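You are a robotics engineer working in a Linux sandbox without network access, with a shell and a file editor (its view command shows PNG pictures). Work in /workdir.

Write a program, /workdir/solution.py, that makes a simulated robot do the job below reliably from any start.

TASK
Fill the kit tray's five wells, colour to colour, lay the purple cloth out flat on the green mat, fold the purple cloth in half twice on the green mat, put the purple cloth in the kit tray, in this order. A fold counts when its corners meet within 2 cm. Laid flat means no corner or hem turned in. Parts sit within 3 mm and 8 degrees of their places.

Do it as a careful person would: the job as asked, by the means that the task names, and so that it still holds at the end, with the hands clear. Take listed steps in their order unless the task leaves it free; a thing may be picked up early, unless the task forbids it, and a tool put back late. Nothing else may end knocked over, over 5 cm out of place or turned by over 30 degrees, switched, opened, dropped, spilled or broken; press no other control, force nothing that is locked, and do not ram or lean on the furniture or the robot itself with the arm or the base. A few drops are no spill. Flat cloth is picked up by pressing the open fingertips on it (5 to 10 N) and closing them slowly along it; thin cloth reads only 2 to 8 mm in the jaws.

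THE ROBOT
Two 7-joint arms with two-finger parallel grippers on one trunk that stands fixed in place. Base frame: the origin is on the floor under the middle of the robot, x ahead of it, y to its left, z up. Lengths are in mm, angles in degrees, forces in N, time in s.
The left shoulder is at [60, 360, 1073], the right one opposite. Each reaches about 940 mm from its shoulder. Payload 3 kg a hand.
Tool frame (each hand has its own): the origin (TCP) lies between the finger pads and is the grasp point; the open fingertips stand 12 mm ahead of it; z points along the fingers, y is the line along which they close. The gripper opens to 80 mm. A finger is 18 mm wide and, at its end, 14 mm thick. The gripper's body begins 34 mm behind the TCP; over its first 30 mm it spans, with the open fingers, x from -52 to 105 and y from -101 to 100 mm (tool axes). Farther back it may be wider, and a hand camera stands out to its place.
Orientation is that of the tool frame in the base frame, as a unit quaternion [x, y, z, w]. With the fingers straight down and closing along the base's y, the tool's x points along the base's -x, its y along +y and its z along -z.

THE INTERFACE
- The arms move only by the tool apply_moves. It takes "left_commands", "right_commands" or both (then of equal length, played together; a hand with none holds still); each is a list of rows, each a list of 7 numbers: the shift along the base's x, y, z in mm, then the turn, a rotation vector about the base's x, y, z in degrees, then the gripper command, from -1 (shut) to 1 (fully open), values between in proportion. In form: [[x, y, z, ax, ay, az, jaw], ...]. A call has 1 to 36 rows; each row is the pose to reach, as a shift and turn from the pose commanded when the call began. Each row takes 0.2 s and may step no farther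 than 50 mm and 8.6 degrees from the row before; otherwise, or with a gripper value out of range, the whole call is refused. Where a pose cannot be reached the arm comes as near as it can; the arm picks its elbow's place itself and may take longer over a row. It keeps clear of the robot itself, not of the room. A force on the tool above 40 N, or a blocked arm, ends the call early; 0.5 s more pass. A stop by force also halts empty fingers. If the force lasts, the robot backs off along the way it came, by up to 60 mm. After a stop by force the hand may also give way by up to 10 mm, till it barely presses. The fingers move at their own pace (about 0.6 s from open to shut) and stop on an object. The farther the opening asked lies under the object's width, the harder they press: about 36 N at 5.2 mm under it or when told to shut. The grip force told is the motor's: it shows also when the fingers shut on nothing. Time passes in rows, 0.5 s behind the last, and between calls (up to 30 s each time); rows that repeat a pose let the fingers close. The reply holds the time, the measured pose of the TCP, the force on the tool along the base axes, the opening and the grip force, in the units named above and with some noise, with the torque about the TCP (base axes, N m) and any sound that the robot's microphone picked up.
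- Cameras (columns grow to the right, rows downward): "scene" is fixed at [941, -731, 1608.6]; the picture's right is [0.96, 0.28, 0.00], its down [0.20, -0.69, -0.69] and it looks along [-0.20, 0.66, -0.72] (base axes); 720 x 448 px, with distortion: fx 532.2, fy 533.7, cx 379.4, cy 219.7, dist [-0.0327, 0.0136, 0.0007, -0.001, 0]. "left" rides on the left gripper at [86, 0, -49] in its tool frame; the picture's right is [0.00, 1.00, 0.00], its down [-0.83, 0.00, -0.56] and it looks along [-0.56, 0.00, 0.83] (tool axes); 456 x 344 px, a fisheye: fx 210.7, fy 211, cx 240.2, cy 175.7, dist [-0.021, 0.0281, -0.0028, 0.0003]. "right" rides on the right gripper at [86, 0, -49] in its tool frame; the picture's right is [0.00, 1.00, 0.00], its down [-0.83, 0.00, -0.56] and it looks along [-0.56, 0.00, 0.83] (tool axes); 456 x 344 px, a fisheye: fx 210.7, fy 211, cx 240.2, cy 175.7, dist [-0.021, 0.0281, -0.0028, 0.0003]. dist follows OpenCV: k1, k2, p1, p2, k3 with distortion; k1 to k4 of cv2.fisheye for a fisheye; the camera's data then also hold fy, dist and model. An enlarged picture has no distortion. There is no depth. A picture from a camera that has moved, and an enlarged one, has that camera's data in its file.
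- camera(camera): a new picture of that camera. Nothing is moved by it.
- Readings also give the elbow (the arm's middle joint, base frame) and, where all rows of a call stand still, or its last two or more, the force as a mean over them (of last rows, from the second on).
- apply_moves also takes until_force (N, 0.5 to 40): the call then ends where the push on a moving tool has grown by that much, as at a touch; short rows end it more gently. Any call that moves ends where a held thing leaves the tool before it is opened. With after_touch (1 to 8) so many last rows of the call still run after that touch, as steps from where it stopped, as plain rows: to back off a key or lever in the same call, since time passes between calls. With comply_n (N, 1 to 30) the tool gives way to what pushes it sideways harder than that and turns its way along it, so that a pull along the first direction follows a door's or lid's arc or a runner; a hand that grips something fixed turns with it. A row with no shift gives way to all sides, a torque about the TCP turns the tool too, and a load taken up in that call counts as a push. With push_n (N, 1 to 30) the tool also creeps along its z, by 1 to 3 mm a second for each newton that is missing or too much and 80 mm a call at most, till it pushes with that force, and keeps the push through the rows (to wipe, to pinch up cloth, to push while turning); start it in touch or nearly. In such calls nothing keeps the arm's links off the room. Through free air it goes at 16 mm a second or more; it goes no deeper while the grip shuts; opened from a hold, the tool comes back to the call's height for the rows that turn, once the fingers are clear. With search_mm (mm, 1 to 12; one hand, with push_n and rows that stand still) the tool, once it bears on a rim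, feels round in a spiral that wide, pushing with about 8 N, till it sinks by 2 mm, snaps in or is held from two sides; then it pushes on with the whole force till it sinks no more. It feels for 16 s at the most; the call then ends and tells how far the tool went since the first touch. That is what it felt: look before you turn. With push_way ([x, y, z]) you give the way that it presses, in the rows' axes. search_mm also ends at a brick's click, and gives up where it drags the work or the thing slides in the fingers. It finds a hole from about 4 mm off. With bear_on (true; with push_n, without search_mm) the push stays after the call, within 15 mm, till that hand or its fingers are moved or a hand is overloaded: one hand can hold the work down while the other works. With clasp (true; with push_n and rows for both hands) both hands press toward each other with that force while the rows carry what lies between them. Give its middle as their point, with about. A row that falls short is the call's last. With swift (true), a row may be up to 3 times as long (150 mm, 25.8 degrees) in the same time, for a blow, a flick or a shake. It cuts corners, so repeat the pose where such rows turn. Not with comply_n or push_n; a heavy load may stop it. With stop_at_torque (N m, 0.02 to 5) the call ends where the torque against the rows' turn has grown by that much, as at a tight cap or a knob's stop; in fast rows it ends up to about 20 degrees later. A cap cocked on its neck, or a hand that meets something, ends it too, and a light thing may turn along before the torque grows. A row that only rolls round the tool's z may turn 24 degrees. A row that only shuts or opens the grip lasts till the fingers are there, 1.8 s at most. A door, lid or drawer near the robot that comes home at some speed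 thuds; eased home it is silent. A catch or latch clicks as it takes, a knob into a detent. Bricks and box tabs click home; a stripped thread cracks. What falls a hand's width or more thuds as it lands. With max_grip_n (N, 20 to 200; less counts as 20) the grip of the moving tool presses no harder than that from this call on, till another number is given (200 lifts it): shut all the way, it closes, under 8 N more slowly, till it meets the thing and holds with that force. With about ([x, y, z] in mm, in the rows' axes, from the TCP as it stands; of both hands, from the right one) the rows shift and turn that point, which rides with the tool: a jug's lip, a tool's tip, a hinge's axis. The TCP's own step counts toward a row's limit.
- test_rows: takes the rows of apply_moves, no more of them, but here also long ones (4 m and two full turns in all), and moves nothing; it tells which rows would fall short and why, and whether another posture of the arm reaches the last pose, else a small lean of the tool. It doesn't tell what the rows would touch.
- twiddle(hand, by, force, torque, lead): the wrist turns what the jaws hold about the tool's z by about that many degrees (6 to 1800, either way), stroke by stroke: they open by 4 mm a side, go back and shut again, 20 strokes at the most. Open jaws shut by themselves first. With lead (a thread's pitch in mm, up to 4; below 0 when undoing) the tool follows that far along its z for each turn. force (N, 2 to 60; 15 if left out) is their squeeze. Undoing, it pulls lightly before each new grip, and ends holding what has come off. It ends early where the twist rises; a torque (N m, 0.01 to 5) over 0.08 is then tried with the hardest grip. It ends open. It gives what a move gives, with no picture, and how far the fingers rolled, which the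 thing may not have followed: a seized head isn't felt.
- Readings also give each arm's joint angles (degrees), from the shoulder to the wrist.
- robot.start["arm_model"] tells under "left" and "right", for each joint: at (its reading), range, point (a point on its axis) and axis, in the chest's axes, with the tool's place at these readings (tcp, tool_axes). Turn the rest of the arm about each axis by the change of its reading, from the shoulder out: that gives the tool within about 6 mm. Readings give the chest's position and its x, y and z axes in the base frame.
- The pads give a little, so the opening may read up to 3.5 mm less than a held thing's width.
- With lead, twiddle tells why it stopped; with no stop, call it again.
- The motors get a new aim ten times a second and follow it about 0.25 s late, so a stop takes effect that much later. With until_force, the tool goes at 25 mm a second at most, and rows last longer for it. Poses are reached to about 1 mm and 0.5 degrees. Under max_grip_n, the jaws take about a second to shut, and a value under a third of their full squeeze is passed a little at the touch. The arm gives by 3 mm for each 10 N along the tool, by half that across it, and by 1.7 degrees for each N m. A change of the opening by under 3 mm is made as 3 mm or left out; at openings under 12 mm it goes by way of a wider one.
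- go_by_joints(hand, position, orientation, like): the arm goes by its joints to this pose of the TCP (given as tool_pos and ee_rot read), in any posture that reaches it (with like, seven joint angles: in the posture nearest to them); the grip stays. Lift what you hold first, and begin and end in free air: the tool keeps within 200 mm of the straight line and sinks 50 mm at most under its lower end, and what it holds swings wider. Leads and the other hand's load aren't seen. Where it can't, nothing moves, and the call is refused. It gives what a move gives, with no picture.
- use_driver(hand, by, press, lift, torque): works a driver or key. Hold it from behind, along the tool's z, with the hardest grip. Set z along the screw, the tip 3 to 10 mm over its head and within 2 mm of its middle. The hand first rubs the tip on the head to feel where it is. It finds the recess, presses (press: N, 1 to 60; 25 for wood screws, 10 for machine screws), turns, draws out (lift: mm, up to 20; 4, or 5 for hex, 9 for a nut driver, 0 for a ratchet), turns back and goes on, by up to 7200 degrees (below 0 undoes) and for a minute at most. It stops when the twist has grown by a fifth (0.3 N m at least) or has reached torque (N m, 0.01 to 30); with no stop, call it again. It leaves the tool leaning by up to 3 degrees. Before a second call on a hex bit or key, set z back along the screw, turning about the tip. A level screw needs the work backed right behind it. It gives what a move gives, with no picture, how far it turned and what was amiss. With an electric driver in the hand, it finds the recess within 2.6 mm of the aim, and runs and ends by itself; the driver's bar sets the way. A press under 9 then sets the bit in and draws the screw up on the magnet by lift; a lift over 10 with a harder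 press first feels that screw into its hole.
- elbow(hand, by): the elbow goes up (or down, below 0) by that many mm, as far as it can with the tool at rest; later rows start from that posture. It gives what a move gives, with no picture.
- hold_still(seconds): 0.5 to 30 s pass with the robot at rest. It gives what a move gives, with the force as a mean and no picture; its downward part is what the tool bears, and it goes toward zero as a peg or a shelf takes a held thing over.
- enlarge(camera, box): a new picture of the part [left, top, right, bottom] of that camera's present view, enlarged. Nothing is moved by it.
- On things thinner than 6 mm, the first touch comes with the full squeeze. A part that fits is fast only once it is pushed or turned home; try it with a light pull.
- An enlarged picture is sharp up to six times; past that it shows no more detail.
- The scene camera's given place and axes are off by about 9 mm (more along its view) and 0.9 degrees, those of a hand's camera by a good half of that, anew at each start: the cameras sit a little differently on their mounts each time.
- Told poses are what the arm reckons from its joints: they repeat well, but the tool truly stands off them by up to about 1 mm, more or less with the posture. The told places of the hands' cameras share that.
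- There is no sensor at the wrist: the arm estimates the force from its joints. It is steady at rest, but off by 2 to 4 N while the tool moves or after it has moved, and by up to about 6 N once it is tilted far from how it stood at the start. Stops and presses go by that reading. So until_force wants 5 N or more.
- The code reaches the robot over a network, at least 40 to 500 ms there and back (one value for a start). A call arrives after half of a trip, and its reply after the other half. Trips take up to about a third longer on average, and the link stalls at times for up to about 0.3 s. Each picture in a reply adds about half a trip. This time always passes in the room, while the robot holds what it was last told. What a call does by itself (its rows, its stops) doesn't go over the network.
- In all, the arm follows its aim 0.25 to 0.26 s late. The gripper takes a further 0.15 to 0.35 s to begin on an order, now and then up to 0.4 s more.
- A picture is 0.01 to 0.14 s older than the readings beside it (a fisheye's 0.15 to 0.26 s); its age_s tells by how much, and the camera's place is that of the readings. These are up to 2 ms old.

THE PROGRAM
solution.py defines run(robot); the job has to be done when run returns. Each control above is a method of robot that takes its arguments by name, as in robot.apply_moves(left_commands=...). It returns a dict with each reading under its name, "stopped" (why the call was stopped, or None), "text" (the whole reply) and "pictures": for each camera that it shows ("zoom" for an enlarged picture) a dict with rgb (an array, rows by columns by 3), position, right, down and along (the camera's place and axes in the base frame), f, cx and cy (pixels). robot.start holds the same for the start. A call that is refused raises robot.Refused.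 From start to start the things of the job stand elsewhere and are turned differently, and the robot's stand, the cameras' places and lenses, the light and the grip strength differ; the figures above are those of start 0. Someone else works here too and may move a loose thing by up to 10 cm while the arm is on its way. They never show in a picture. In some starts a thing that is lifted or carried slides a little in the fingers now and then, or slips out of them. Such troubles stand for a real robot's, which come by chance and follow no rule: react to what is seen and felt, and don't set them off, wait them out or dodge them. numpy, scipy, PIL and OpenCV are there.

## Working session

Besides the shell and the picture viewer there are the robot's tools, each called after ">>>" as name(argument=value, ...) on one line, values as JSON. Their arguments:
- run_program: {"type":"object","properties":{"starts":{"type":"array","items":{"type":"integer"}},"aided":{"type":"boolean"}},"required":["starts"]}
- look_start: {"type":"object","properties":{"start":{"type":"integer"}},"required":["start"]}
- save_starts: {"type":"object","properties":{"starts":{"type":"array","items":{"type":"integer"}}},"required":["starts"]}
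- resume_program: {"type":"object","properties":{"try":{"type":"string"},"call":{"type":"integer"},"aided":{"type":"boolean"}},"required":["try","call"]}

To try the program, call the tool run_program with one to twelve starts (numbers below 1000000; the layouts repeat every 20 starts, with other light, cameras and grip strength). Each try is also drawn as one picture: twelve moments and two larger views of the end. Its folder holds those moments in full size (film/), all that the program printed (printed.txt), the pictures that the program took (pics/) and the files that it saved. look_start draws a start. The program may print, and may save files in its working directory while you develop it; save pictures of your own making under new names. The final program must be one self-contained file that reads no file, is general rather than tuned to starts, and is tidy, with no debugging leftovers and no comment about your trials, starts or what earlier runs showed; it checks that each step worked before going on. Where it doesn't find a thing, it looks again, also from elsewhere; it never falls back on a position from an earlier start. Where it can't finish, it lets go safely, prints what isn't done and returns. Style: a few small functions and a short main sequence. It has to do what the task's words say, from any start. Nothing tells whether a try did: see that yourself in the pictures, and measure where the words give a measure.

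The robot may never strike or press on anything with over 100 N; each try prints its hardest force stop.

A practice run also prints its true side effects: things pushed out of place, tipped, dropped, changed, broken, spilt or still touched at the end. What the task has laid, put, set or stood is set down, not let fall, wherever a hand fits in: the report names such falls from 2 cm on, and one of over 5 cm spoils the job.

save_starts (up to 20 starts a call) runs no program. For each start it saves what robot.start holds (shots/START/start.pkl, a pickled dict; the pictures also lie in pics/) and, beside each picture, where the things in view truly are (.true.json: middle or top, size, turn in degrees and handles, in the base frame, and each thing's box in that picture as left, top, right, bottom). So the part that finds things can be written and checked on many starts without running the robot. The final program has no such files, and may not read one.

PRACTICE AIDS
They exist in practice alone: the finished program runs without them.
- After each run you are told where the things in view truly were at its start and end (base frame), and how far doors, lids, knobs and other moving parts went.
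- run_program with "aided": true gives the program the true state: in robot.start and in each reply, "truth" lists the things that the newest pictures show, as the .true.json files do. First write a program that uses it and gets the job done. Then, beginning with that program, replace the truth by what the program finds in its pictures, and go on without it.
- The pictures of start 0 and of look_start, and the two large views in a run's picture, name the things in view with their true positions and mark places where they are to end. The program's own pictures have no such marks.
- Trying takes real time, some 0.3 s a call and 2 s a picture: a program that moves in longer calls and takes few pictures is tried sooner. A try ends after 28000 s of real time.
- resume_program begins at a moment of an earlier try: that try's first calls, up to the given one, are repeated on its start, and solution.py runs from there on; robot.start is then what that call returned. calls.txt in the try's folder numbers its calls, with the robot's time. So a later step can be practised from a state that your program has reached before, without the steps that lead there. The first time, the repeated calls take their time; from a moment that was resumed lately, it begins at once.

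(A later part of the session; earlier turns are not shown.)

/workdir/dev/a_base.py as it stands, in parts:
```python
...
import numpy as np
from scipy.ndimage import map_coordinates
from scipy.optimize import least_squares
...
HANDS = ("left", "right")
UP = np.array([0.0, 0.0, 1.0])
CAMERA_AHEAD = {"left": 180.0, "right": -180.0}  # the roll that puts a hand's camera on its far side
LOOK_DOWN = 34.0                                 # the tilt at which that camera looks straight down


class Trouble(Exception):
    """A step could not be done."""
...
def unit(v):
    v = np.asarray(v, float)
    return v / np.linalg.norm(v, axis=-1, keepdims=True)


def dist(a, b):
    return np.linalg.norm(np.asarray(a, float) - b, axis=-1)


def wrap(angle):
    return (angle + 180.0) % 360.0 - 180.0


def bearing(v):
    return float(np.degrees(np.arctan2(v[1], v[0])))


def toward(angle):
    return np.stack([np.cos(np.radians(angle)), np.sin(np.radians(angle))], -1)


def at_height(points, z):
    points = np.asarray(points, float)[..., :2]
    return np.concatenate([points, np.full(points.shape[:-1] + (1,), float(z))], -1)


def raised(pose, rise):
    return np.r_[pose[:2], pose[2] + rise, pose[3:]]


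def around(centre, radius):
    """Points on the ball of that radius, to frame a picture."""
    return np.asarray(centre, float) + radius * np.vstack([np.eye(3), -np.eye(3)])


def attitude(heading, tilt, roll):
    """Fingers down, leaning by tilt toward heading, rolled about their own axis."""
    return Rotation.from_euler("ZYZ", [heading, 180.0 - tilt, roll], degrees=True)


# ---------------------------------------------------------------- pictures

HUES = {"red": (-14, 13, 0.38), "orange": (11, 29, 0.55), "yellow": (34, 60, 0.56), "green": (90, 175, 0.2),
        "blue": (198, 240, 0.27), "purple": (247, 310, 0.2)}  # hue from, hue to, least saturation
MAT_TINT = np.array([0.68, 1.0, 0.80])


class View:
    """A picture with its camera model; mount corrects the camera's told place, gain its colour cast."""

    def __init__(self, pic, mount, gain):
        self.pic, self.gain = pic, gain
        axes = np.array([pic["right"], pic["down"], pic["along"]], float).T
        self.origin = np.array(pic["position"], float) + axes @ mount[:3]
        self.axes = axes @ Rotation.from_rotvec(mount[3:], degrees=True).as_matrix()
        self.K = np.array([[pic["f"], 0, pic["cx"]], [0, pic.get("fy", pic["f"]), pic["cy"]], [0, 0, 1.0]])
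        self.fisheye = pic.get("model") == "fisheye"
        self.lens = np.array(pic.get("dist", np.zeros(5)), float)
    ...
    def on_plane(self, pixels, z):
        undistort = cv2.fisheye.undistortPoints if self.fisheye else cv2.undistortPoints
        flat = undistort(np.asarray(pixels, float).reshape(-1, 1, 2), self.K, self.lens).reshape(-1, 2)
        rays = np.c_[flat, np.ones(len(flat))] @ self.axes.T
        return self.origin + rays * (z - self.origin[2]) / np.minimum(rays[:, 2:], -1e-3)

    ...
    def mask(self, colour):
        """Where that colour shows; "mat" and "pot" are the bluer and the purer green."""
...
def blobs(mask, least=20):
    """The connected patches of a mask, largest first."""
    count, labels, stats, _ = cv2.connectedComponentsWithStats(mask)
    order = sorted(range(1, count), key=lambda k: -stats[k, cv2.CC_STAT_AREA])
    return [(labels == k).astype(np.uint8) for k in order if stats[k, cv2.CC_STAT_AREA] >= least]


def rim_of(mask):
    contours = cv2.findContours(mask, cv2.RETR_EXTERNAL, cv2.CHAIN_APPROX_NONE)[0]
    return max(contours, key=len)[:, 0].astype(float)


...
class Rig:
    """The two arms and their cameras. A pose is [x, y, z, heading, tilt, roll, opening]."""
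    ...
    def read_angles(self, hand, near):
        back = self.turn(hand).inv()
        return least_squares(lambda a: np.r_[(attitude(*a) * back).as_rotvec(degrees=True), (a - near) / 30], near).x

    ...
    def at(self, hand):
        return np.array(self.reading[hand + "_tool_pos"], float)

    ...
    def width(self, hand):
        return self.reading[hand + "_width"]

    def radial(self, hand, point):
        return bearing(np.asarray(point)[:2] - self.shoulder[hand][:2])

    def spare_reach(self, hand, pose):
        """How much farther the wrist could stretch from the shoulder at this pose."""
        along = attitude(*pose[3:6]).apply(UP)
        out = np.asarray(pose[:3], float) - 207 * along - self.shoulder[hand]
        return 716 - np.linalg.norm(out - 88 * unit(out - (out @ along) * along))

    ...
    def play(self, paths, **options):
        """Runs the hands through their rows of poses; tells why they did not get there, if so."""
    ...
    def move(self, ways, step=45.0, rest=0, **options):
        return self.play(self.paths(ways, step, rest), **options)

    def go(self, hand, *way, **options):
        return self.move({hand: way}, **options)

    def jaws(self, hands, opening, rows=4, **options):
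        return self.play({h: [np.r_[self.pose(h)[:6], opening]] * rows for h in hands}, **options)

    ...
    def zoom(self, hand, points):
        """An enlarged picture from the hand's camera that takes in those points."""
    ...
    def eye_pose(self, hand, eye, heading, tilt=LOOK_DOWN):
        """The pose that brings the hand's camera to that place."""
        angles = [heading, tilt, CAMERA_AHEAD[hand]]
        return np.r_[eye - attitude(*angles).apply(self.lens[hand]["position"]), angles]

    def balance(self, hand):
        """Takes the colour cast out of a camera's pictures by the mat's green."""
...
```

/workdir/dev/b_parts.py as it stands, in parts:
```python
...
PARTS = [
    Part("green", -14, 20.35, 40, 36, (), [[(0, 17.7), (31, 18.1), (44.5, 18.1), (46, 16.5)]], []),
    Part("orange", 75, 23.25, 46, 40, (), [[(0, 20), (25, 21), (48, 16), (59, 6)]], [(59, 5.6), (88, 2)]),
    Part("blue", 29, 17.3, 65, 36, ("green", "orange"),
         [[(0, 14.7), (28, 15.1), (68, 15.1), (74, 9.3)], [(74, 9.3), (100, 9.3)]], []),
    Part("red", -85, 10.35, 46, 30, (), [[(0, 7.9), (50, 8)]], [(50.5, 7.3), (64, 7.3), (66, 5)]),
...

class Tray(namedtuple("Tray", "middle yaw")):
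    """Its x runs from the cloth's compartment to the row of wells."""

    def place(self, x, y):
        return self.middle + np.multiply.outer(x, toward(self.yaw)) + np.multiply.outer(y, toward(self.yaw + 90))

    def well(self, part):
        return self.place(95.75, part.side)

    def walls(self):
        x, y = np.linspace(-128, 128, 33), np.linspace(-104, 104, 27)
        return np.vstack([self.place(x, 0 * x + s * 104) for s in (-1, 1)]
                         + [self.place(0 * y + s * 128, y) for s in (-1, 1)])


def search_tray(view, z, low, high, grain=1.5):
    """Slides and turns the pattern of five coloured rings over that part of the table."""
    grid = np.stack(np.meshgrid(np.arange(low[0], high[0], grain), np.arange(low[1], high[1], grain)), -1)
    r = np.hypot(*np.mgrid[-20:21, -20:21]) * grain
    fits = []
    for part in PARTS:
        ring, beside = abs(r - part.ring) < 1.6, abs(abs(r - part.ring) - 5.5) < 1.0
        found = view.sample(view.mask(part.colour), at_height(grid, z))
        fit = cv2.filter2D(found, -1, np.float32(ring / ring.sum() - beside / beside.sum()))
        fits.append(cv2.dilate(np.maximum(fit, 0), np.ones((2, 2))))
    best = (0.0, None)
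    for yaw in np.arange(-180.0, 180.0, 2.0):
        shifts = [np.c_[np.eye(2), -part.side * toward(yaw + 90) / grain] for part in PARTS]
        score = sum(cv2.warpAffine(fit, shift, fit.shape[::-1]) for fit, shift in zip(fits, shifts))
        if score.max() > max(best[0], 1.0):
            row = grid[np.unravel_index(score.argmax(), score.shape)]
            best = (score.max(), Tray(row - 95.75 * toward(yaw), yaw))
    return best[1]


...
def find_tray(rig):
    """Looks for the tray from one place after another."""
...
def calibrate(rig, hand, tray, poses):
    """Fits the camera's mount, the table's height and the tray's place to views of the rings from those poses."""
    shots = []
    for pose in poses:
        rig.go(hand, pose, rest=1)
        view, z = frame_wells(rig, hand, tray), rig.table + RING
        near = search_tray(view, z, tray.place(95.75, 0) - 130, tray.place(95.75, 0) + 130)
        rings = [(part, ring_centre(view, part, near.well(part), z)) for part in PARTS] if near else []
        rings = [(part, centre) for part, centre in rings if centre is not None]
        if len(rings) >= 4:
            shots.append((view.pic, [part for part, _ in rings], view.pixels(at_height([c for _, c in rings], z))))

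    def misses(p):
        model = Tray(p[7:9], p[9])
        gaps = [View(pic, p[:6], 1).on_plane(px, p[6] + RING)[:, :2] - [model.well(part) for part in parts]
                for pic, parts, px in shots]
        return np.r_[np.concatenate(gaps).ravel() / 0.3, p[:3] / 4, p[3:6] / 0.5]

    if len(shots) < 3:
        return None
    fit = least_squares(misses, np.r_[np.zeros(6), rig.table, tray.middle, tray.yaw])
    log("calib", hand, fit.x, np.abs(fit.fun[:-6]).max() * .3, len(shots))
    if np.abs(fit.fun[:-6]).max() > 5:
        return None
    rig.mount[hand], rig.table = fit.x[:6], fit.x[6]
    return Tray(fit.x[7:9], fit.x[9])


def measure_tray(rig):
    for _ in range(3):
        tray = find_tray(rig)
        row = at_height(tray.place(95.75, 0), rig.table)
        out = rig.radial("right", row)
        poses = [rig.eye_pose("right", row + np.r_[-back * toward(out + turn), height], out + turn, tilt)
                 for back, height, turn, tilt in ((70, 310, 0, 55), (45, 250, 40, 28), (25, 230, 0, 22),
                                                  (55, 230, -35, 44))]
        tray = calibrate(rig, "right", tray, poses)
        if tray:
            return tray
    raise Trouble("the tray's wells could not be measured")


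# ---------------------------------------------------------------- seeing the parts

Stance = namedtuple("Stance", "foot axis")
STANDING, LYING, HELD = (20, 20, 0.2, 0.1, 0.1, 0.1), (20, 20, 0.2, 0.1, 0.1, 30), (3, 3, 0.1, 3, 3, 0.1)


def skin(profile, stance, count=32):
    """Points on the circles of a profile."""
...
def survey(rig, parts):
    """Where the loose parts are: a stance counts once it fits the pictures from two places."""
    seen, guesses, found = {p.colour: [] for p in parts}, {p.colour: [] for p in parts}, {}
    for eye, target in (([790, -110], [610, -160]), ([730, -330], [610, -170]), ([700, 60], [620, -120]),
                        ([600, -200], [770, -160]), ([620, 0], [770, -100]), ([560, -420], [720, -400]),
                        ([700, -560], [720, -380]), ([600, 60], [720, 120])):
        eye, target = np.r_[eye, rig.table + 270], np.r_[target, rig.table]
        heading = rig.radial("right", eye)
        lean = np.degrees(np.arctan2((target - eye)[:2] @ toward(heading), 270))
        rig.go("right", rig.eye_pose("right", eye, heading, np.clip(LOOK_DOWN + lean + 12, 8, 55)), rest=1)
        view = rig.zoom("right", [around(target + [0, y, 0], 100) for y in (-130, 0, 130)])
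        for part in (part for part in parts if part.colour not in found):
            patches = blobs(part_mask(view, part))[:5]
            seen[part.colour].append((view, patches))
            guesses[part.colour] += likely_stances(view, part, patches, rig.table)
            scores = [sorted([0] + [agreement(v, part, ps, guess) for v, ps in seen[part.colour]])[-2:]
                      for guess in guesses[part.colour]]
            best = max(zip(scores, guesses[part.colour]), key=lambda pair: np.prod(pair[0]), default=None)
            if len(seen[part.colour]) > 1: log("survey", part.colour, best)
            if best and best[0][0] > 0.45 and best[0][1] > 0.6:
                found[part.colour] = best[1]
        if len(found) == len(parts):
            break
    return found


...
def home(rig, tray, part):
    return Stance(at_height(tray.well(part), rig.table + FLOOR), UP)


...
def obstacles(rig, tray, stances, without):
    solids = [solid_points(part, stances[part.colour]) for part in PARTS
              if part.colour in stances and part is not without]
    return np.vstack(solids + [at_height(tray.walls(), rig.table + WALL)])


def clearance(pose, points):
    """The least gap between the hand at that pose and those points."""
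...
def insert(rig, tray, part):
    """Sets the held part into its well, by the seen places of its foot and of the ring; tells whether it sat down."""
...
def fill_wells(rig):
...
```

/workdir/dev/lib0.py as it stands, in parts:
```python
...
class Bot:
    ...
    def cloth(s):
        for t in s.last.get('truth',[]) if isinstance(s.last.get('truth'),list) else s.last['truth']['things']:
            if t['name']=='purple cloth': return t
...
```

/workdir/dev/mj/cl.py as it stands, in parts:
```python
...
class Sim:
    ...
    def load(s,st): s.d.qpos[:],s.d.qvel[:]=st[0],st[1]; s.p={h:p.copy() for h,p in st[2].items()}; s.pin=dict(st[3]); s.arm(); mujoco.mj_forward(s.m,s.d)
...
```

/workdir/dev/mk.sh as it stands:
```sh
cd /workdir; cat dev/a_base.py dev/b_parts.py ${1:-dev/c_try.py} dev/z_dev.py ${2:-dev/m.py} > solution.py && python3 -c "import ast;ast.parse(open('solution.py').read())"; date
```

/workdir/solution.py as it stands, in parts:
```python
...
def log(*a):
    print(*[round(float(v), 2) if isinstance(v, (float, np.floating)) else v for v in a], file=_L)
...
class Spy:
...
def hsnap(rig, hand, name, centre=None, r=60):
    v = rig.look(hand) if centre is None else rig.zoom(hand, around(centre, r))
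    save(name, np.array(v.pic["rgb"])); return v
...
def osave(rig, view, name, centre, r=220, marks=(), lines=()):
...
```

View /workdir/dev/s.png

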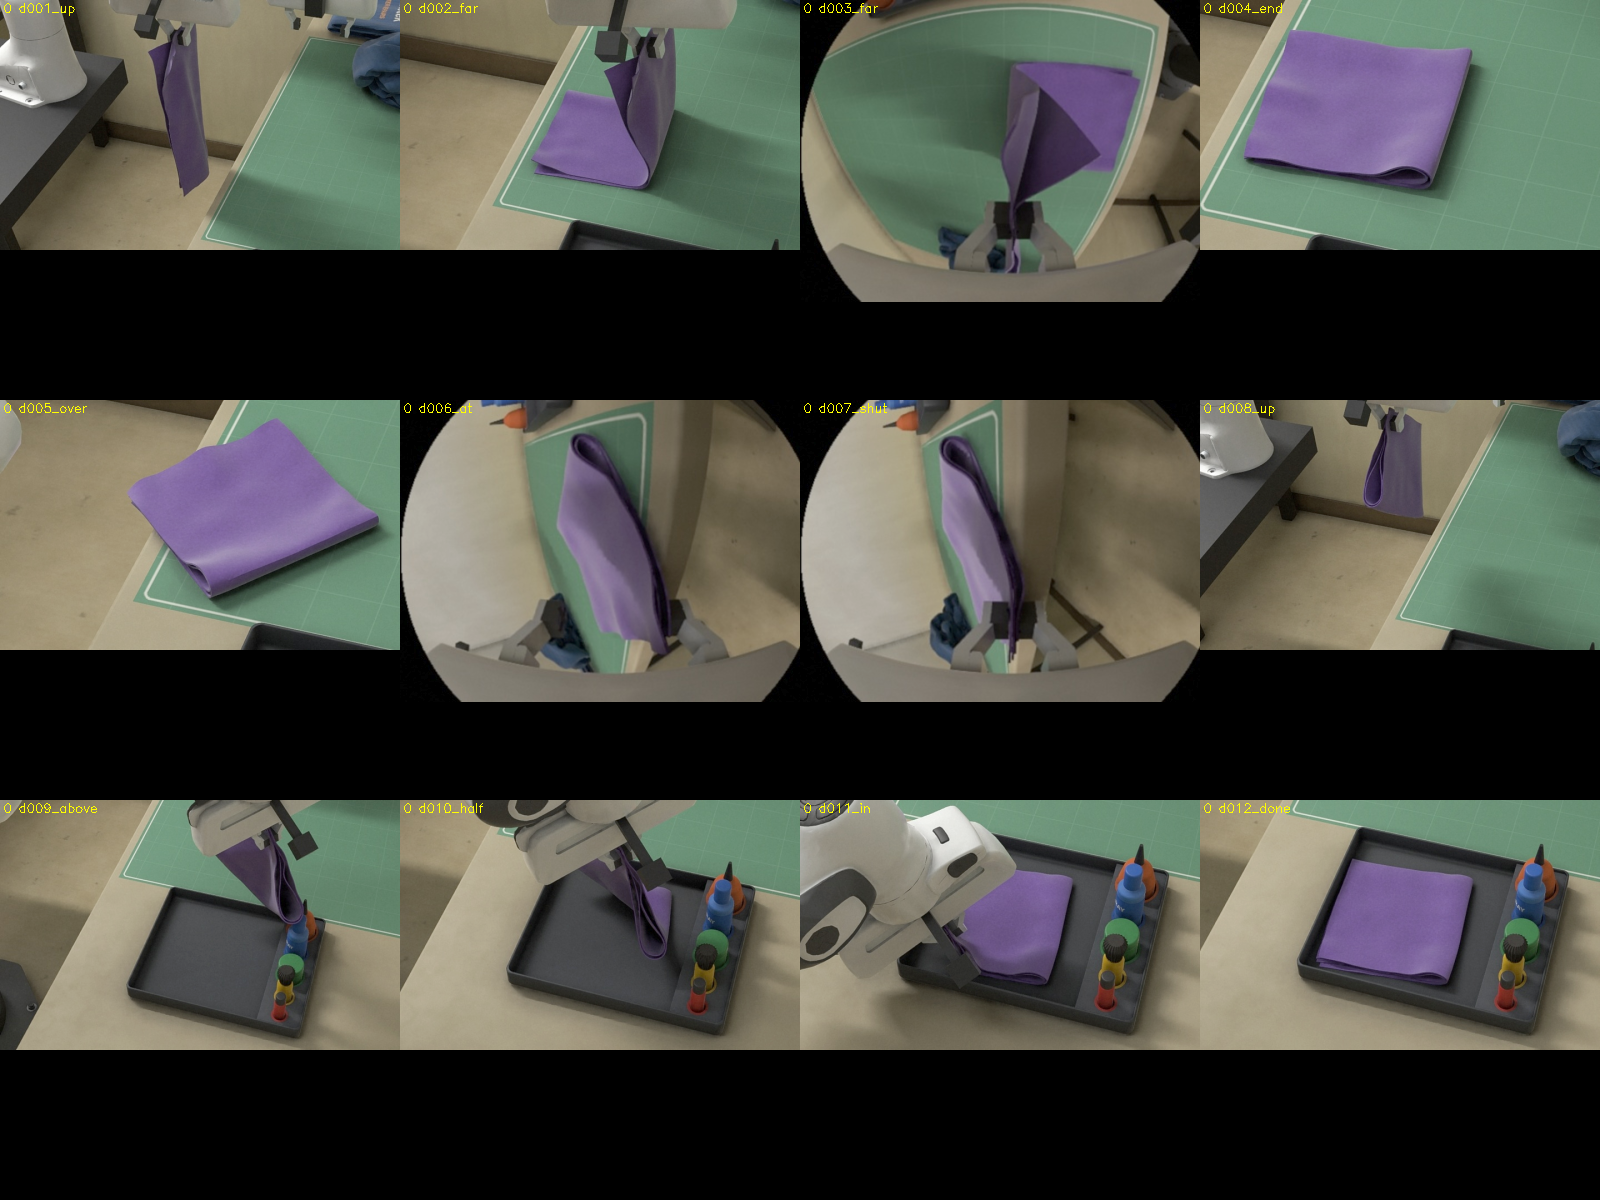

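```bash
cd /workdir && cp -r dev dev_old_$(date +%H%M) && python3 - <<'E'
import pickle,numpy as np
for s in range(20):
    S=pickle.load(open(f'shots/{s}/start.pkl','rb'))
    print(s,S['left_tool_pos'],S['right_tool_pos'],S['left_ee_rot'],S['chest position'], end=' | ' if s%2==0 else '\n')
E
python3 - <<'E'
import re
a=open('/workdir/dev/a_base.py').read()
a=a.replace('''LOOK_DOWN = 34.0                                 # the tilt at which that camera looks straight down
''','''LOOK_DOWN = 34.0                                 # the tilt at which that camera looks straight down
PARKED = {"left": [520, 560, 1050, 23, 20, 180], "right": [560, -380, 1050, 0, 20, -180]}
UPRIGHT_ARM = [0, 0, 0, 120, 0, 75, -170]        # joint angles of either arm's usual posture
''')
a=a.replace('''    return Rotation.from_euler("ZYZ", [heading, 180.0 - tilt, roll], degrees=True)
''','''    return Rotation.from_euler("ZYZ", [heading, 180.0 - tilt, roll], degrees=True)


class Frame(namedtuple("Frame", "middle yaw size", defaults=[None])):
    """Level axes on the table, and the rectangle of that size round their origin."""

    def place(self, x, y):
        return self.middle + np.multiply.outer(x, toward(self.yaw)) + np.multiply.outer(y, toward(self.yaw + 90))

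    def local(self, points):
        return (np.asarray(points)[..., :2] - self.middle) @ toward(self.yaw + np.array([0, 90])).T

    def corners(self):
        """Near right, far right, far left, near left."""
        return self.place(*(np.array([[-1, -1], [1, -1], [1, 1], [-1, 1]]) * self.size / 2).T)

    def border(self, count=30):
        corners = self.corners()
        return np.linspace(corners, np.roll(corners, -1, 0), count, endpoint=False).reshape(-1, 2)
''')
a=a.replace('''    def jaws(self, hands,''','''    def swing(self, hand, pose, posture):
        """Takes a hand through free air to a pose, with its joints as near to that posture as they can be."""
        self.reading = self.robot.go_by_joints(hand=hand, position=[float(v) for v in pose[:3]], like=posture,
                                               orientation=attitude(*pose[3:6]).as_quat().tolist())
        self.angles[hand] = self.read_angles(hand, np.array(pose[3:6], float))

    def park(self, hand):
        if self.at(hand)[2] < self.table + 160:
            self.go(hand, at_height(self.at(hand), self.table + 170))
        if dist(self.pose(hand)[:6], PARKED[hand]) > 10:
            self.swing(hand, PARKED[hand], UPRIGHT_ARM)

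    def jaws(self, hands,''')
open('/workdir/dev/a_base.py','w').write(a)
b=open('/workdir/dev/b_parts.py').read()
old=b[b.index('class Tray('):b.index('def search_tray')]
b=b.replace(old,'''class Tray(Frame):
    """Its x runs from the cloth's compartment to the row of wells."""

    def well(self, part):
        return self.place(95.75, part.side)

    def walls(self):
        return self._replace(size=(256, 208)).border()


''')
old=b[b.index('def measure_tray'):b.index('# ---------------------------------------------------------------- seeing the parts')]
b=b.replace(old,'''def measure_tray(rig):
    """Finds the tray and calibrates both hands' cameras on it."""
    for _ in range(3):
        tray = find_tray(rig)
        for hand, other, side in (("left", "right", -1), ("right", "left", 1)):
            rig.park(other)
            row = at_height(tray.place(95.75, 0), rig.table)
            out = rig.radial(hand, row)
            poses = [rig.eye_pose(hand, row + np.r_[-back * toward(out + side * turn), height], out + side * turn, tilt)
                     for back, height, turn, tilt in ((70, 310, 0, 55), (45, 250, 40, 28), (25, 230, 0, 22),
                                                      (55, 230, -35, 44))]
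            tray = calibrate(rig, hand, tray, poses)
            if not tray:
                rig.park(hand)
                break
        else:
            return tray
    raise Trouble("the tray's wells could not be measured")


''')
b=b.replace('''    shots = []
    for pose in poses:
        rig.go(hand, pose, rest=1)
''','''    shots = []
    for pose in poses:
        rig.go(hand, pose, rest=1)
        if hand == "left" and not shots:
            rig.balance(hand)
''')
b=b.replace('''            if len(seen[part.colour]) > 1: log("survey", part.colour, best)\n''','')
b=re.sub(r'^(\s+log\(.*)$',r'\1  #D',b,flags=re.M)
open('/workdir/dev/b_parts.py','w').write(b)
E
cat > dev/c_cloth.py <<'E'


# ---------------------------------------------------------------- seeing the cloth

CLOTH, MAT = np.array([290.0, 290.0]), np.array([680.0, 700.0])
CREASE = 6.0  # what a fold's round takes off the half length


def look_over(rig, hand, centre, radius):
    """A picture of the table round centre, from straight above or as nearly so as the arm reaches."""
    out = rig.radial(hand, centre)
    pose = rig.eye_pose(hand, at_height(centre, rig.table + max(270, 1.55 * radius)), out, 20)
    pose[:2] += 1.2 * min(0, rig.spare_reach(hand, pose) - 20) * toward(out)
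    rig.go(hand, np.r_[pose, 80], rest=1)
    return rig.zoom(hand, at_height(centre + radius * toward(np.arange(0, 360, 45)), rig.table))


def outline(rig, view, colour):
    """The rim of the largest patch of a colour on the table, a point every 2 mm, and where the picture cuts it."""
    patches = blobs(cv2.morphologyEx(view.mask(colour), cv2.MORPH_CLOSE, np.ones((5, 5))), 1500)
    if not patches:
        return np.zeros((0, 2)), np.zeros(0, bool)
    px = rim_of(patches[0])
    rim = gaussian_filter1d(view.on_plane(px, rig.table + 2)[:, :2], 1.0, axis=0, mode="wrap")
    along = np.cumsum(dist(rim, np.roll(rim, 1, 0)))
    keep = np.searchsorted(along, np.arange(0, min(along[-1], 8000), 2.0))
    return rim[keep], np.any((px[keep] < 1) | (px[keep] > view.size - 2), axis=1)


def see_cloth(rig, centre, radius):
    """The cloth's whole outline; it is looked for round centre first."""
    places = [(centre, radius), (centre, 280)] + [(np.array([720.0, y]), 280) for y in (-350, 200, -80)]
    for _ in range(8):
        centre, radius = places.pop(0)
        hand, other = HANDS if centre[1] > -20 else HANDS[::-1]
        rig.park(other)
        view = look_over(rig, hand, centre, radius)
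        rim, cut = outline(rig, view, "purple")
        osave(rig, view, "see", centre, radius, lines=[rim] if len(rim) else [])  #D
        if len(rim) and not cut.any():
            return rim
        if len(rim):
            places.insert(0, ((rim.min(0) + rim.max(0)) / 2, min(radius + 60, 300)))
        if not places:
            break
    raise Trouble("the purple cloth was not found")


def fit_frame(rim, guess):
    """The rectangle that most of the rim lies on. A side that does not show is placed by the guessed size."""
    def misses(p, scale):
        gap = np.max(abs(Frame(p[:2], p[2]).local(rim)) - p[3:] / 2, axis=1) / scale
        return np.r_[np.sign(gap) * np.sqrt(np.log1p(gap ** 2)), (p[3:] - guess.size) / 8]

    p = np.r_[guess.middle, guess.yaw, guess.size]
    for scale in (15.0, 5.0, 2.0):
        p = least_squares(misses, p, args=(scale,), max_nfev=30).x
    return Frame(p[:2], p[2], p[3:])


def see_sheet(rig, bench, expected):
    """The cloth as a rectangle, and its rim as far as it lies on the table."""
    rim = see_cloth(rig, expected.middle, dist(expected.size, 0) / 2 + 35)
    rim = rim[bench.local(rim)[:, 0] > 12]
    if len(rim) < 50:
        raise Trouble("the purple cloth is not on the table")
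    middle, _, angle = cv2.minAreaRect(np.float32(rim))
    sheet = fit_frame(rim, Frame(middle, expected.yaw + wrap(4 * (angle - expected.yaw)) / 4, expected.size))
    log("sheet", sheet.middle, sheet.yaw, sheet.size, sheet.corners().astype(int).tolist())  #D
    return sheet, rim


def shortfall(bench, rim, points):
    """How far the rim stays from those of the points that lie on the table."""
    return dist(points[:, None], rim).min(1) * (bench.local(points)[:, 0] > 15)


def sharp_corners(rim, leg=22):
    """The rim's corners as (flaw, tip, inward bearing); two straight hems at a right angle have the least flaw."""
    turning = np.sign(cv2.contourArea(np.float32(rim), oriented=True))
    steps = np.arange(len(rim))[:, None], np.arange(1, leg + 1)
    back, ahead = (rim[(steps[0] + way * steps[1]) % len(rim)] - rim[:, None] for way in (-1, 1))
    back, ahead = (hem[..., 0] + 1j * hem[..., 1] for hem in (back, ahead))
    angle = turning * np.angle(back[:, -1] * ahead[:, -1].conj(), deg=True) % 360
    bend = sum(abs((hem * np.exp(-1j * np.angle(hem[:, -1:]))).imag).max(1) for hem in (back, ahead))
    flaw = bend + abs(angle - 90) / 8
    inward = np.angle(ahead[:, -1], deg=True) + turning * angle / 2
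    found = np.flatnonzero((flaw == minimum_filter1d(flaw, leg, mode="wrap")) & (angle < 165))
    return [(flaw[i], rim[i], inward[i]) for i in sorted(found, key=flaw.__getitem__)]


# ---------------------------------------------------------------- holding the cloth by a hem

SKEW = {"left": -30.0, "right": 0.0}  # the left arm only gets under a hem with its hand turned inward
LEVEL_ARM = {"left": [50, 45, -45, 140, 130, 50, -50], "right": [12, 51, 36, 112, -117, 51, 44]}


def hem_pose(hand, tip, heading, dip, opening):
    """One finger over the other, pointing along heading and down by dip, with the lower one's end at tip."""
    turn = attitude(heading, 90 - dip, -90) * Rotation.from_euler("y", -SKEW[hand], degrees=True)
    heading, upright, roll = turn.as_euler("ZYZ", degrees=True)
    return np.r_[tip - turn.apply([0, opening / 2, 12]), heading, 180 - upright, roll, opening]


def trace(rig, spots, heading, way, **options):
    """Moves each hand's lower fingertip through (ahead of its spot, over the table, dip, opening)."""
    return rig.move({hand: [hem_pose(hand, at_height(spot + ahead * toward(heading), rig.table + height), heading, *rest)
                            for ahead, height, *rest in way] for hand, spot in spots.items()}, **options)


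def go_before_edge(rig, bench, spots, opening):
    for hand in HANDS:
        if hand not in spots:
            rig.park(hand)
    for hand, spot in spots.items():
        aside = spot + Frame(0, bench.yaw).place(-60, 80 if hand == "left" else -150)
        rig.swing(hand, hem_pose(hand, at_height(aside, rig.table + 190), bench.yaw, 45, 0), LEVEL_ARM[hand])
    trace(rig, spots, bench.yaw, [(-60, 90, 40, opening)])


def find_bench(rig):
    """Axes from the table's edge, which is felt for, along the mat's right side."""
    rig.park("right")
    for centre in ([680.0, 160], [680.0, -20], [640.0, 340]):
        rim, cut = outline(rig, look_over(rig, "left", np.array(centre), 260), "green")
        if np.sum(~cut) > 200:
            mat = fit_frame(rim[~cut], Frame(rim.min(0) + MAT / 2, 0.0, MAT))
            corner = mat.corners()[0]
            log("mat", mat, corner)  #D
            if dist(rim[~cut], corner).min() < 15:
                break
    else:
        raise Trouble("the green mat was not found")
    bench = Frame(corner, mat.yaw)
    spots = {"right": bench.place(0, 100)}
    go_before_edge(rig, bench, spots, 0)
    trace(rig, spots, bench.yaw, [(-60, 30, 30, 0)])
    free = not trace(rig, spots, bench.yaw, [(-55, -18, 30, 0)], step=5, until_force=7)
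    felt = free and trace(rig, spots, bench.yaw, [(5, -18, 30, 0)], step=3, until_force=6)
    edge = bench.local(rig.at("right") + rig.turn("right").apply(12 * UP))[0]
    log("edge", edge, bench.place(edge, 0), free, felt)  #D
    trace(rig, spots, bench.yaw, [(-60, -18 if free else 30, 30, 0), (-60, 170, 45, 0)])
    if not felt:
        raise Trouble("the table's edge was not found")
    return Frame(bench.place(edge, 0), mat.yaw), mat


def holding(rig, hands):
    return all(rig.width(hand) > 0.6 for hand in hands)


def scoop(rig, bench, sides):
    """Grips the hem that hangs over the table's edge, from below. Gives each hand's spot, or None where one missed."""
    spots = {hand: bench.place(-4 - 9 * abs(np.sin(np.radians(SKEW[hand]))), y) for hand, y in sides.items()}
    go_before_edge(rig, bench, spots, 60)
    if not trace(rig, spots, bench.yaw, [(-55, -28, 30, 60), (0, -32, 30, 60)], step=20):
        trace(rig, spots, bench.yaw, [(0, 0, 30, 60)], step=10, rest=1)
        trace(rig, spots, bench.yaw, [(0, 0, 30, 0)], step=5, rest=3, max_grip_n=200)
        for h in spots: hsnap(rig, h, "shut")  #D
        if holding(rig, spots):
            return spots
        trace(rig, spots, bench.yaw, [(0, 0, 30, 30)], step=5, rest=2)
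    trace(rig, spots, bench.yaw, [(-60, -10, 30, 30), (-60, 170, 45, 30)], step=20)
    return None


def set_down(rig, spots, heading, height, dip):
    """Lays the held hem back from the hanging cloth onto the spots, lets go and draws the fingers off it."""
    trace(rig, spots, heading, [(75, height + 78, 80, 0), (30, height + 36, 72, 0), (7, height + 12, dip + 2, 0),
                                (0, height, dip, 0)], step=15, rest=2)
    trace(rig, spots, heading, [(0, height, dip, 18)], step=4, rest=2)
    back = 42 * toward(dip)
    trace(rig, spots, heading, [(-back[0], height + back[1], dip, 18), (-50, height + 90, dip, 18)], step=12)
    trace(rig, spots, heading, [(-70, 180, dip, 18)])


# ---------------------------------------------------------------- working the cloth from above

def pressing(force):
    return dict(push_n=force, push_way=[0, 0, -1])


def upright(rig, hand, point, yaw, most_tilt=0):
    """Fingers down at point, closing across yaw; they lean outward only as far as the reach asks."""
    out = rig.radial(hand, point)
    roll = wrap(out - yaw - 0.3 * CAMERA_AHEAD[hand]) + 0.3 * CAMERA_AHEAD[hand]
    tilt = next((t for t in range(0, most_tilt, 2) if rig.spare_reach(hand, np.r_[point, out, t, 0]) > 15), most_tilt)
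    return np.r_[point, out, tilt, roll]


def touch_down(rig, hand, pose):
    """Comes down on the cloth at a pose; tells whether the fingers got there."""
    stopped = rig.go(hand, raised(pose, 90), raised(pose, 45))
    return not stopped and rig.go(hand, raised(pose, -6), step=5, until_force=5) and dist(rig.at(hand), pose[:3]) < 40


def shove(rig, sheet, goal):
    """Presses on the cloth near its leading side and slides it, flat as it is, to goal."""
    lead = np.clip(70 * unit(sheet.local(goal.middle) + 1e-6), -abs(sheet.size / 2 - 70), abs(sheet.size / 2 - 70))
    start, end, turn = sheet.place(*lead), goal.place(*lead), goal.yaw - sheet.yaw
    pose = np.r_[start, rig.table + 14, rig.radial("left", start), 0, min(165, 165 + turn), 80]
    if touch_down(rig, "left", pose):
        rig.go("left", np.r_[end, rig.at("left")[2], pose[3:5], pose[5] - turn], step=10, **pressing(8))
    rig.go("left", rig.at("left") + 20 * UP, rig.at("left") + 90 * UP, step=25)


def bring(rig, bench, sheet, goal, within):
    """Slides the cloth until its corners are seen that near to those of goal."""
    for _ in range(4):
        if dist(sheet.corners(), goal._replace(size=sheet.size).corners()).max() < within:
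            return sheet
        shove(rig, sheet, goal)
        sheet = see_sheet(rig, bench, goal._replace(size=sheet.size))[0]._replace(size=sheet.size)
    raise Trouble("the purple cloth would not slide into place")


def iron(rig, tip, outward):
    """Unrolls a corner that should reach to tip: one finger holds the cloth while the other strokes it outward."""
    way = toward(outward)
    roll = 90 if abs(wrap(outward - rig.radial("left", tip))) < 90 else -90
    heading = rig.radial("left", tip) + wrap(outward - rig.radial("left", tip))
    roll += 360 * (rig.radial("left", tip) - heading + roll < -100)
    if touch_down(rig, "left", np.r_[tip - 67 * way, rig.table + 13, heading, 5, roll, 0]):
        pose = rig.pose("left")
        rows = [pose + np.r_[w / 2 * way, w / 23, 0, 0, 0, w] for w in (12, 20, 28, 36, 43, 50, 50, 50)]
        rig.play({"left": rows}, **pressing(4))
        rig.play({"left": [np.r_[rig.at("left"), heading, 0, roll, 50]] * 10}, **pressing(10))
    rig.go("left", rig.at("left") + 80 * UP, step=25)


def plan_pinch(rig, bench, rim, points, inside, opening):
    """The hand, tip and pose for the best corner of the cloth that can be pinched."""
    for flaw, tip, inward in sharp_corners(rim):
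        spot = at_height(tip + inside * toward(inward), rig.table + 13)
        for hand, side in (("left", -90), ("right", 90)):
            pose = np.r_[upright(rig, hand, spot, inward + side), opening]
            if (min(bench.local([tip, spot[:2]])[:, 0]) > 14 and rig.spare_reach(hand, pose) > 8
                    and abs(pose[5] - 0.3 * CAMERA_AHEAD[hand]) < 145 and clearance(pose, points) > 8):
                log("corner", flaw, tip, inward, hand, pose)  #D
                return hand, tip, inward, pose
    raise Trouble("no corner of the purple cloth is in reach")


def pinch_corner(rig, bench, near, points):
    """Pinches the cloth up just inside a corner; gives the hand and the corner's inward bearing."""
    for inside, opening in ((31, 30), (35, 38), (40, 46), (35, 38), (45, 60)):
        rim = see_cloth(rig, near, 230)
        near = rim.mean(0)
        hand, tip, inward, pose = plan_pinch(rig, bench, rim, points, inside, opening)
        rig.park(HANDS[hand == "left"])
        rig.go(hand, raised(pose, 130), rest=1)
        view = rig.zoom(hand, around(at_height(tip, rig.table), 70))
        rim = outline(rig, view, "purple")[0]
        osave(rig, view, "corner", tip, 80, marks=[tip], lines=[rim] if len(rim) else [])  #D
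        if not len(rim) or dist(rim, tip).min() > 15:
            continue
        for _, seen, way in sharp_corners(rim):
            if dist(seen, tip) < 15 and abs(wrap(way - inward)) < 20:
                pose[:2], pose[5] = seen + inside * toward(way), pose[5] - wrap(way - inward)
                log("refined", seen, way)  #D
                break
        if touch_down(rig, hand, pose):
            pose = rig.pose(hand)
            widths = np.r_[np.linspace(opening, 0, opening // 4 + 1), 0, 0, 0]
            rig.play({hand: [np.r_[pose[:6], w] for w in widths]}, max_grip_n=200, **pressing(7))
        rig.go(hand, rig.at(hand) + np.r_[25 * toward(inward), 100], step=30)
        if rig.opening[hand] == 0 and holding(rig, [hand]):
            return hand
    raise Trouble("the purple cloth could not be pinched up")


# Ways to drag the hanging cloth over the table's edge: bench x, bench y, height, bearing of the pull.
DRAGS = {"left": [(-80, 210, 430, 0), (-90, 210, 200, 0), (-60, 210, 21, 0), (40, 210, 21, 0), (280, 210, 21, 0)],
         "right": [(-80, -110, 440, 0), (-100, 90, 210, 0), (-90, 190, 90, 0), (-60, 280, 26, 0), (40, 280, 26, 0),
                   (90, 275, 28, -15), (160, 205, 26, -40), (220, 130, 24, -48)]}


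def spread(rig, bench, near, points):
    """Lifts the cloth by a corner and draws it low over the table's edge, which opens it out."""
    hand = pinch_corner(rig, bench, near, points)
    side = bench.yaw + (90 if hand == "right" else -90)
    x, y = bench.local(rig.at(hand))
    steps = [(x + 15, y, 260, None), (min(x, 150), y, 440, 0)] + DRAGS[hand]
    way = [upright(rig, hand, at_height(bench.place(x, y), rig.table + z), side + pull, 46) if pull is not None
           else at_height(bench.place(x, y), rig.table + z) for x, y, z, pull in steps]
    low = next(k for k, step in enumerate(steps) if step[2] < 50)
    stopped = rig.go(hand, *way[:2], step=30)
    if not stopped and holding(rig, [hand]):
        stopped = rig.go(hand, *way[2:low + 1], step=30, rest=3) or rig.go(hand, *way[low + 1:], step=13)
    log("spread", stopped)  #D
    rig.jaws([hand], 20)
    rig.go(hand, rig.at(hand) + 30 * UP, step=15)
    rig.go(hand, at_height(rig.at(hand), max(rig.at(hand)[2], rig.table + 170)))


# ---------------------------------------------------------------- the cloth's steps

def lay_flat(rig, bench, near, points):
    """Ends with the cloth seen lying open and square on the mat."""
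    goal = Frame(bench.place(175, 200), bench.yaw, CLOTH)
    for _ in range(4):
        spread(rig, bench, near, points)
        sheet, strokes = goal._replace(middle=bench.place(120, 200)), 0
        for _ in range(7):
            sheet, rim = see_sheet(rig, bench, goal._replace(middle=sheet.middle))
            near, border, corners = rim.mean(0), sheet.border(), sheet.corners()
            hems = shortfall(bench, rim, border[dist(border[:, None], corners).min(1) > 75])
            curls = shortfall(bench, rim, corners)
            log("flat?", hems.max(), curls)  #D
            if hems.max() > 14 or np.any(abs(sheet.size - CLOTH) > 12) or (curls.max() > 10 and strokes > 2):
                break
            if curls.max() > 10:
                iron(rig, corners[curls.argmax()], bearing(corners[curls.argmax()] - sheet.middle))
                strokes += 1
            elif bench.local(corners)[:, 0].min() < 20 or dist(corners, goal.corners()).max() > 30:
                shove(rig, sheet, goal)
                sheet = goal
            else:
                return sheet
    raise Trouble("the purple cloth does not lie flat")


def take_hem(rig, bench, sheet, yaw, side, overhang, offsets):
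    """Turns the cloth to yaw, slides it out over the table's edge and grips it there, at offsets from its front."""
    for _ in range(3):
        corners = Frame(0, yaw, sheet.size).corners()
        front = corners[corners[:, 0] < corners[:, 0].min() + 1].mean(0)
        goal = Frame(bench.place(-overhang - front[0], side - front[1]), bench.yaw + yaw)
        sheet = bring(rig, bench, sheet, goal._replace(middle=goal.middle + 55 * toward(bench.yaw)), 45)
        sheet = bring(rig, bench, sheet, goal, 5)
        side_seen = bench.local(sheet.place(*Frame(0, yaw).local(front)))[1]
        spots = scoop(rig, bench, {hand: side_seen + offset for hand, offset in offsets.items()})
        if spots:
            return sheet, spots
        rig.park("left")
        sheet = see_sheet(rig, bench, sheet)[0]._replace(size=sheet.size)
    raise Trouble("the purple cloth's hem could not be gripped")


def laid_corner(rig, hand, guess, outward):
    """The corner of the cloth's laid half near guess, as the holding hand's camera sees it."""
    view = rig.zoom(hand, around(at_height(guess, rig.table), 60))
    rim, cut = outline(rig, view, "purple")
    osave(rig, view, "laid", guess, 80, marks=[guess], lines=[rim] if len(rim) else [])  #D
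    rim = rim[~cut & (dist(rim, guess) < 55)]
    if not len(rim):
        return None
    reach = rim @ toward(outward)
    return rim[reach > reach.max() - 2].mean(0)


def fold(rig, bench, sheet, side, offsets):
    """Lifts the near hem, lays the far half down nearer and then the held half back on it. Gives the folded cloth."""
    sheet, spots = take_hem(rig, bench, sheet, 0, side, 24, offsets)
    trace(rig, spots, bench.yaw, [(-2, 30, 50, 0), (-9, 70, 72, 0), (-19, 130, 84, 0), (-34, 300, 86, 0)], step=25, rest=2)
    trace(rig, spots, bench.yaw, [(-34, 220, 86, 0), (75, 195, 85, 0), (175, 195, 80, 0), (175, 145, 80, 0)], step=20, rest=2)
    held = dict(zip(("right", "left"), sheet.corners()[[0, 3]]))
    shifts = {}
    for hand, spot in spots.items():
        guess = held[hand] + 80 * toward(bench.yaw)
        corner = laid_corner(rig, hand, guess, bench.yaw + (135 if hand == "left" else -135))
        shifts[hand] = Frame(held[hand], bench.yaw).local(guess if corner is None else corner)
        log("laid", hand, corner, held[hand], spot, shifts[hand])  #D
    across = np.mean([shift[1] for shift in shifts.values()])
    spots = {hand: Frame(spot, bench.yaw).place(shifts[hand][0] + 2, across) for hand, spot in spots.items()}
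    kept = holding(rig, spots)
    set_down(rig, spots, bench.yaw, 23, 62)
    size = np.array([sheet.size[0] / 2 - CREASE, sheet.size[1]])
    rig.park("left")
    folded, rim = see_sheet(rig, bench, Frame(np.mean(list(spots.values()), 0) + 50 * toward(bench.yaw), bench.yaw, size))
    log("folded", kept, folded.size - size, np.ptp(folded.local(rim), axis=0) - size, shortfall(bench, rim, folded.corners()), shortfall(bench, rim, folded.border()).max())  #D
    return folded


def stow(rig, bench, tray, packet):
    """Carries the folded cloth by the corner where its four tips meet and lays it in the tray's compartment."""
    packet, spots = take_hem(rig, bench, packet, -45, 110, 32, {"right": 0})
    trace(rig, spots, bench.yaw, [(-2, 30, 50, 0), (0, 70, 72, 0), (5, 130, 85, 0), (25, 290, 88, 0)], step=25, rest=2)
    goal = Frame(tray.place(-31, 0), wrap(4 * (tray.yaw + 10)) / 4 - 10, packet.size)
    heading = goal.yaw + 45
    spots = {"right": goal.corners()[0] + 40 * toward(heading)}
    trace(rig, spots, heading, [(125, 290, 85, 0), (145, 205, 80, 0)], step=25, rest=2)
    trace(rig, spots, heading, [(128, 175, 80, 0)], step=12)
    set_down(rig, spots, heading, 27, 68)
    rig.park("right")
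    packet, rim = see_sheet(rig, bench, goal)
    log("stowed", tray.local(rim).min(0), tray.local(rim).max(0))  #D


def pack_cloth(rig, tray):
    bench, mat = find_bench(rig)
    points = obstacles(rig, tray, {part.colour: home(rig, tray, part) for part in PARTS}, None)
    sheet = lay_flat(rig, bench, tray.place(0, -240), points)
    strip = fold(rig, bench, sheet, 200, {"left": sheet.size[1] / 2 - 21, "right": 18 - sheet.size[1] / 2})
    packet = fold(rig, bench, Frame(strip.middle, strip.yaw - 90, strip.size[::-1]), 135, {"right": 0})
    stow(rig, bench, tray, packet)
E
sed -i 's/^from scipy.ndimage import map_coordinates/from scipy.ndimage import gaussian_filter1d, map_coordinates, minimum_filter1d/' dev/a_base.py
cat > dev/m.py <<'E'
def run(robot):
    rig = Rig(Spy(robot))
    rig.move({h: [np.r_[PARKED[h], 80]] for h in HANDS})
    try:
        tray = fill_wells(rig)
        log("MOUNT", {h: rig.mount[h].round(2).tolist() for h in HANDS}, {h: rig.gain[h].round(3).tolist() for h in HANDS}, rig.table, tray)
        pack_cloth(rig, tray)
    except Trouble as e:
        print(e)
E
sed -i 's#dev/c_try.py#dev/c_cloth.py#' dev/mk.sh; sh dev/mk.sh; python3 -m pyflakes solution.py 2>/dev/null | head
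```

```text
0 [594.5, 119.1, 979.2] [464.2, -290.5, 1064.2] [0.0, 1.0, 0.0, 0.0] [0.2, 0.1, 1072.9] | 1 [578.8, 169.9, 1070.1] [460.5, -287.0, 1071.7] [0.001, 1.0, 0.0, 0.0] [0.1, -0.1, 1073.0]
2 [495.6, 137.0, 1079.5] [593.4, -335.5, 1082.0] [0.001, 1.0, 0.0, 0.0] [0.1, -0.0, 1073.0] | 3 [405.2, 60.9, 1070.2] [509.0, -377.9, 1052.2] [0.001, 1.0, 0.0, 0.0] [-0.2, -0.1, 1073.0]
4 [480.1, 66.8, 1009.4] [456.9, -333.9, 1025.9] [0.0, 1.0, 0.001, 0.0] [0.1, 0.0, 1073.1] | 5 [594.5, 137.6, 1046.9] [445.9, -332.0, 1017.8] [0.0, 1.0, 0.0, 0.0] [0.0, -0.1, 1073.0]
6 [651.8, 181.5, 993.4] [517.6, -361.9, 997.0] [0.0, 1.0, 0.0, -0.001] [-0.1, -0.0, 1072.9] | 7 [481.8, 53.9, 1026.3] [436.4, -324.1, 1087.3] [0.001, 1.0, 0.0, -0.001] [-0.1, -0.0, 1072.9]
8 [573.1, 110.8, 990.3] [455.7, -378.2, 1043.6] [0.0, 1.0, 0.0, 0.0] [0.1, 0.0, 1073.1] | 9 [405.8, 62.2, 1071.4] [553.1, -413.1, 1070.2] [0.0, 1.0, 0.0, 0.0] [0.0, 0.2, 1073.0]
10 [599.3, 166.7, 1084.5] [543.5, -411.7, 1004.0] [0.0, 1.0, 0.0, 0.0] [0.1, -0.1, 1072.8] | 11 [479.4, 74.8, 1031.9] [488.0, -353.0, 1083.9] [0.0, 1.0, 0.0, 0.0] [0.0, -0.0, 1073.0]
12 [478.9, 76.0, 1026.7] [482.2, -327.6, 1012.9] [0.0, 1.0, 0.0, -0.001] [0.1, 0.0, 1072.9] | 13 [535.5, 101.9, 1015.9] [454.4, -358.3, 1003.2] [0.0, 1.0, 0.0, 0.0] [-0.2, 0.1, 1072.9]
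14 [511.5, 79.9, 1003.7] [446.9, -354.6, 1027.4] [0.0, 1.0, 0.0, 0.0] [-0.0, 0.1, 1073.0] | 15 [576.5, 171.2, 1032.2] [482.3, -355.9, 982.3] [0.0, 1.0, 0.0, 0.0] [-0.1, 0.2, 1073.0]
16 [407.0, 53.1, 1085.2] [520.7, -422.9, 1020.7] [0.001, 1.0, 0.0, 0.0] [0.1, -0.1, 1072.8] | 17 [479.0, 77.5, 992.9] [538.9, -317.7, 1055.6] [-0.002, 1.0, 0.001, 0.0] [-0.1, 0.0, 1073.1]
18 [481.9, 56.9, 1027.9] [609.8, -332.6, 1042.0] [0.0, 1.0, 0.0, 0.0] [0.1, 0.0, 1073.0] | 19 [481.3, 62.3, 1045.0] [477.4, -263.1, 1054.1] [0.0, 1.0, 0.0, 0.0] [0.1, -0.1, 1073.0]
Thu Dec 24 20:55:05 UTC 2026
```

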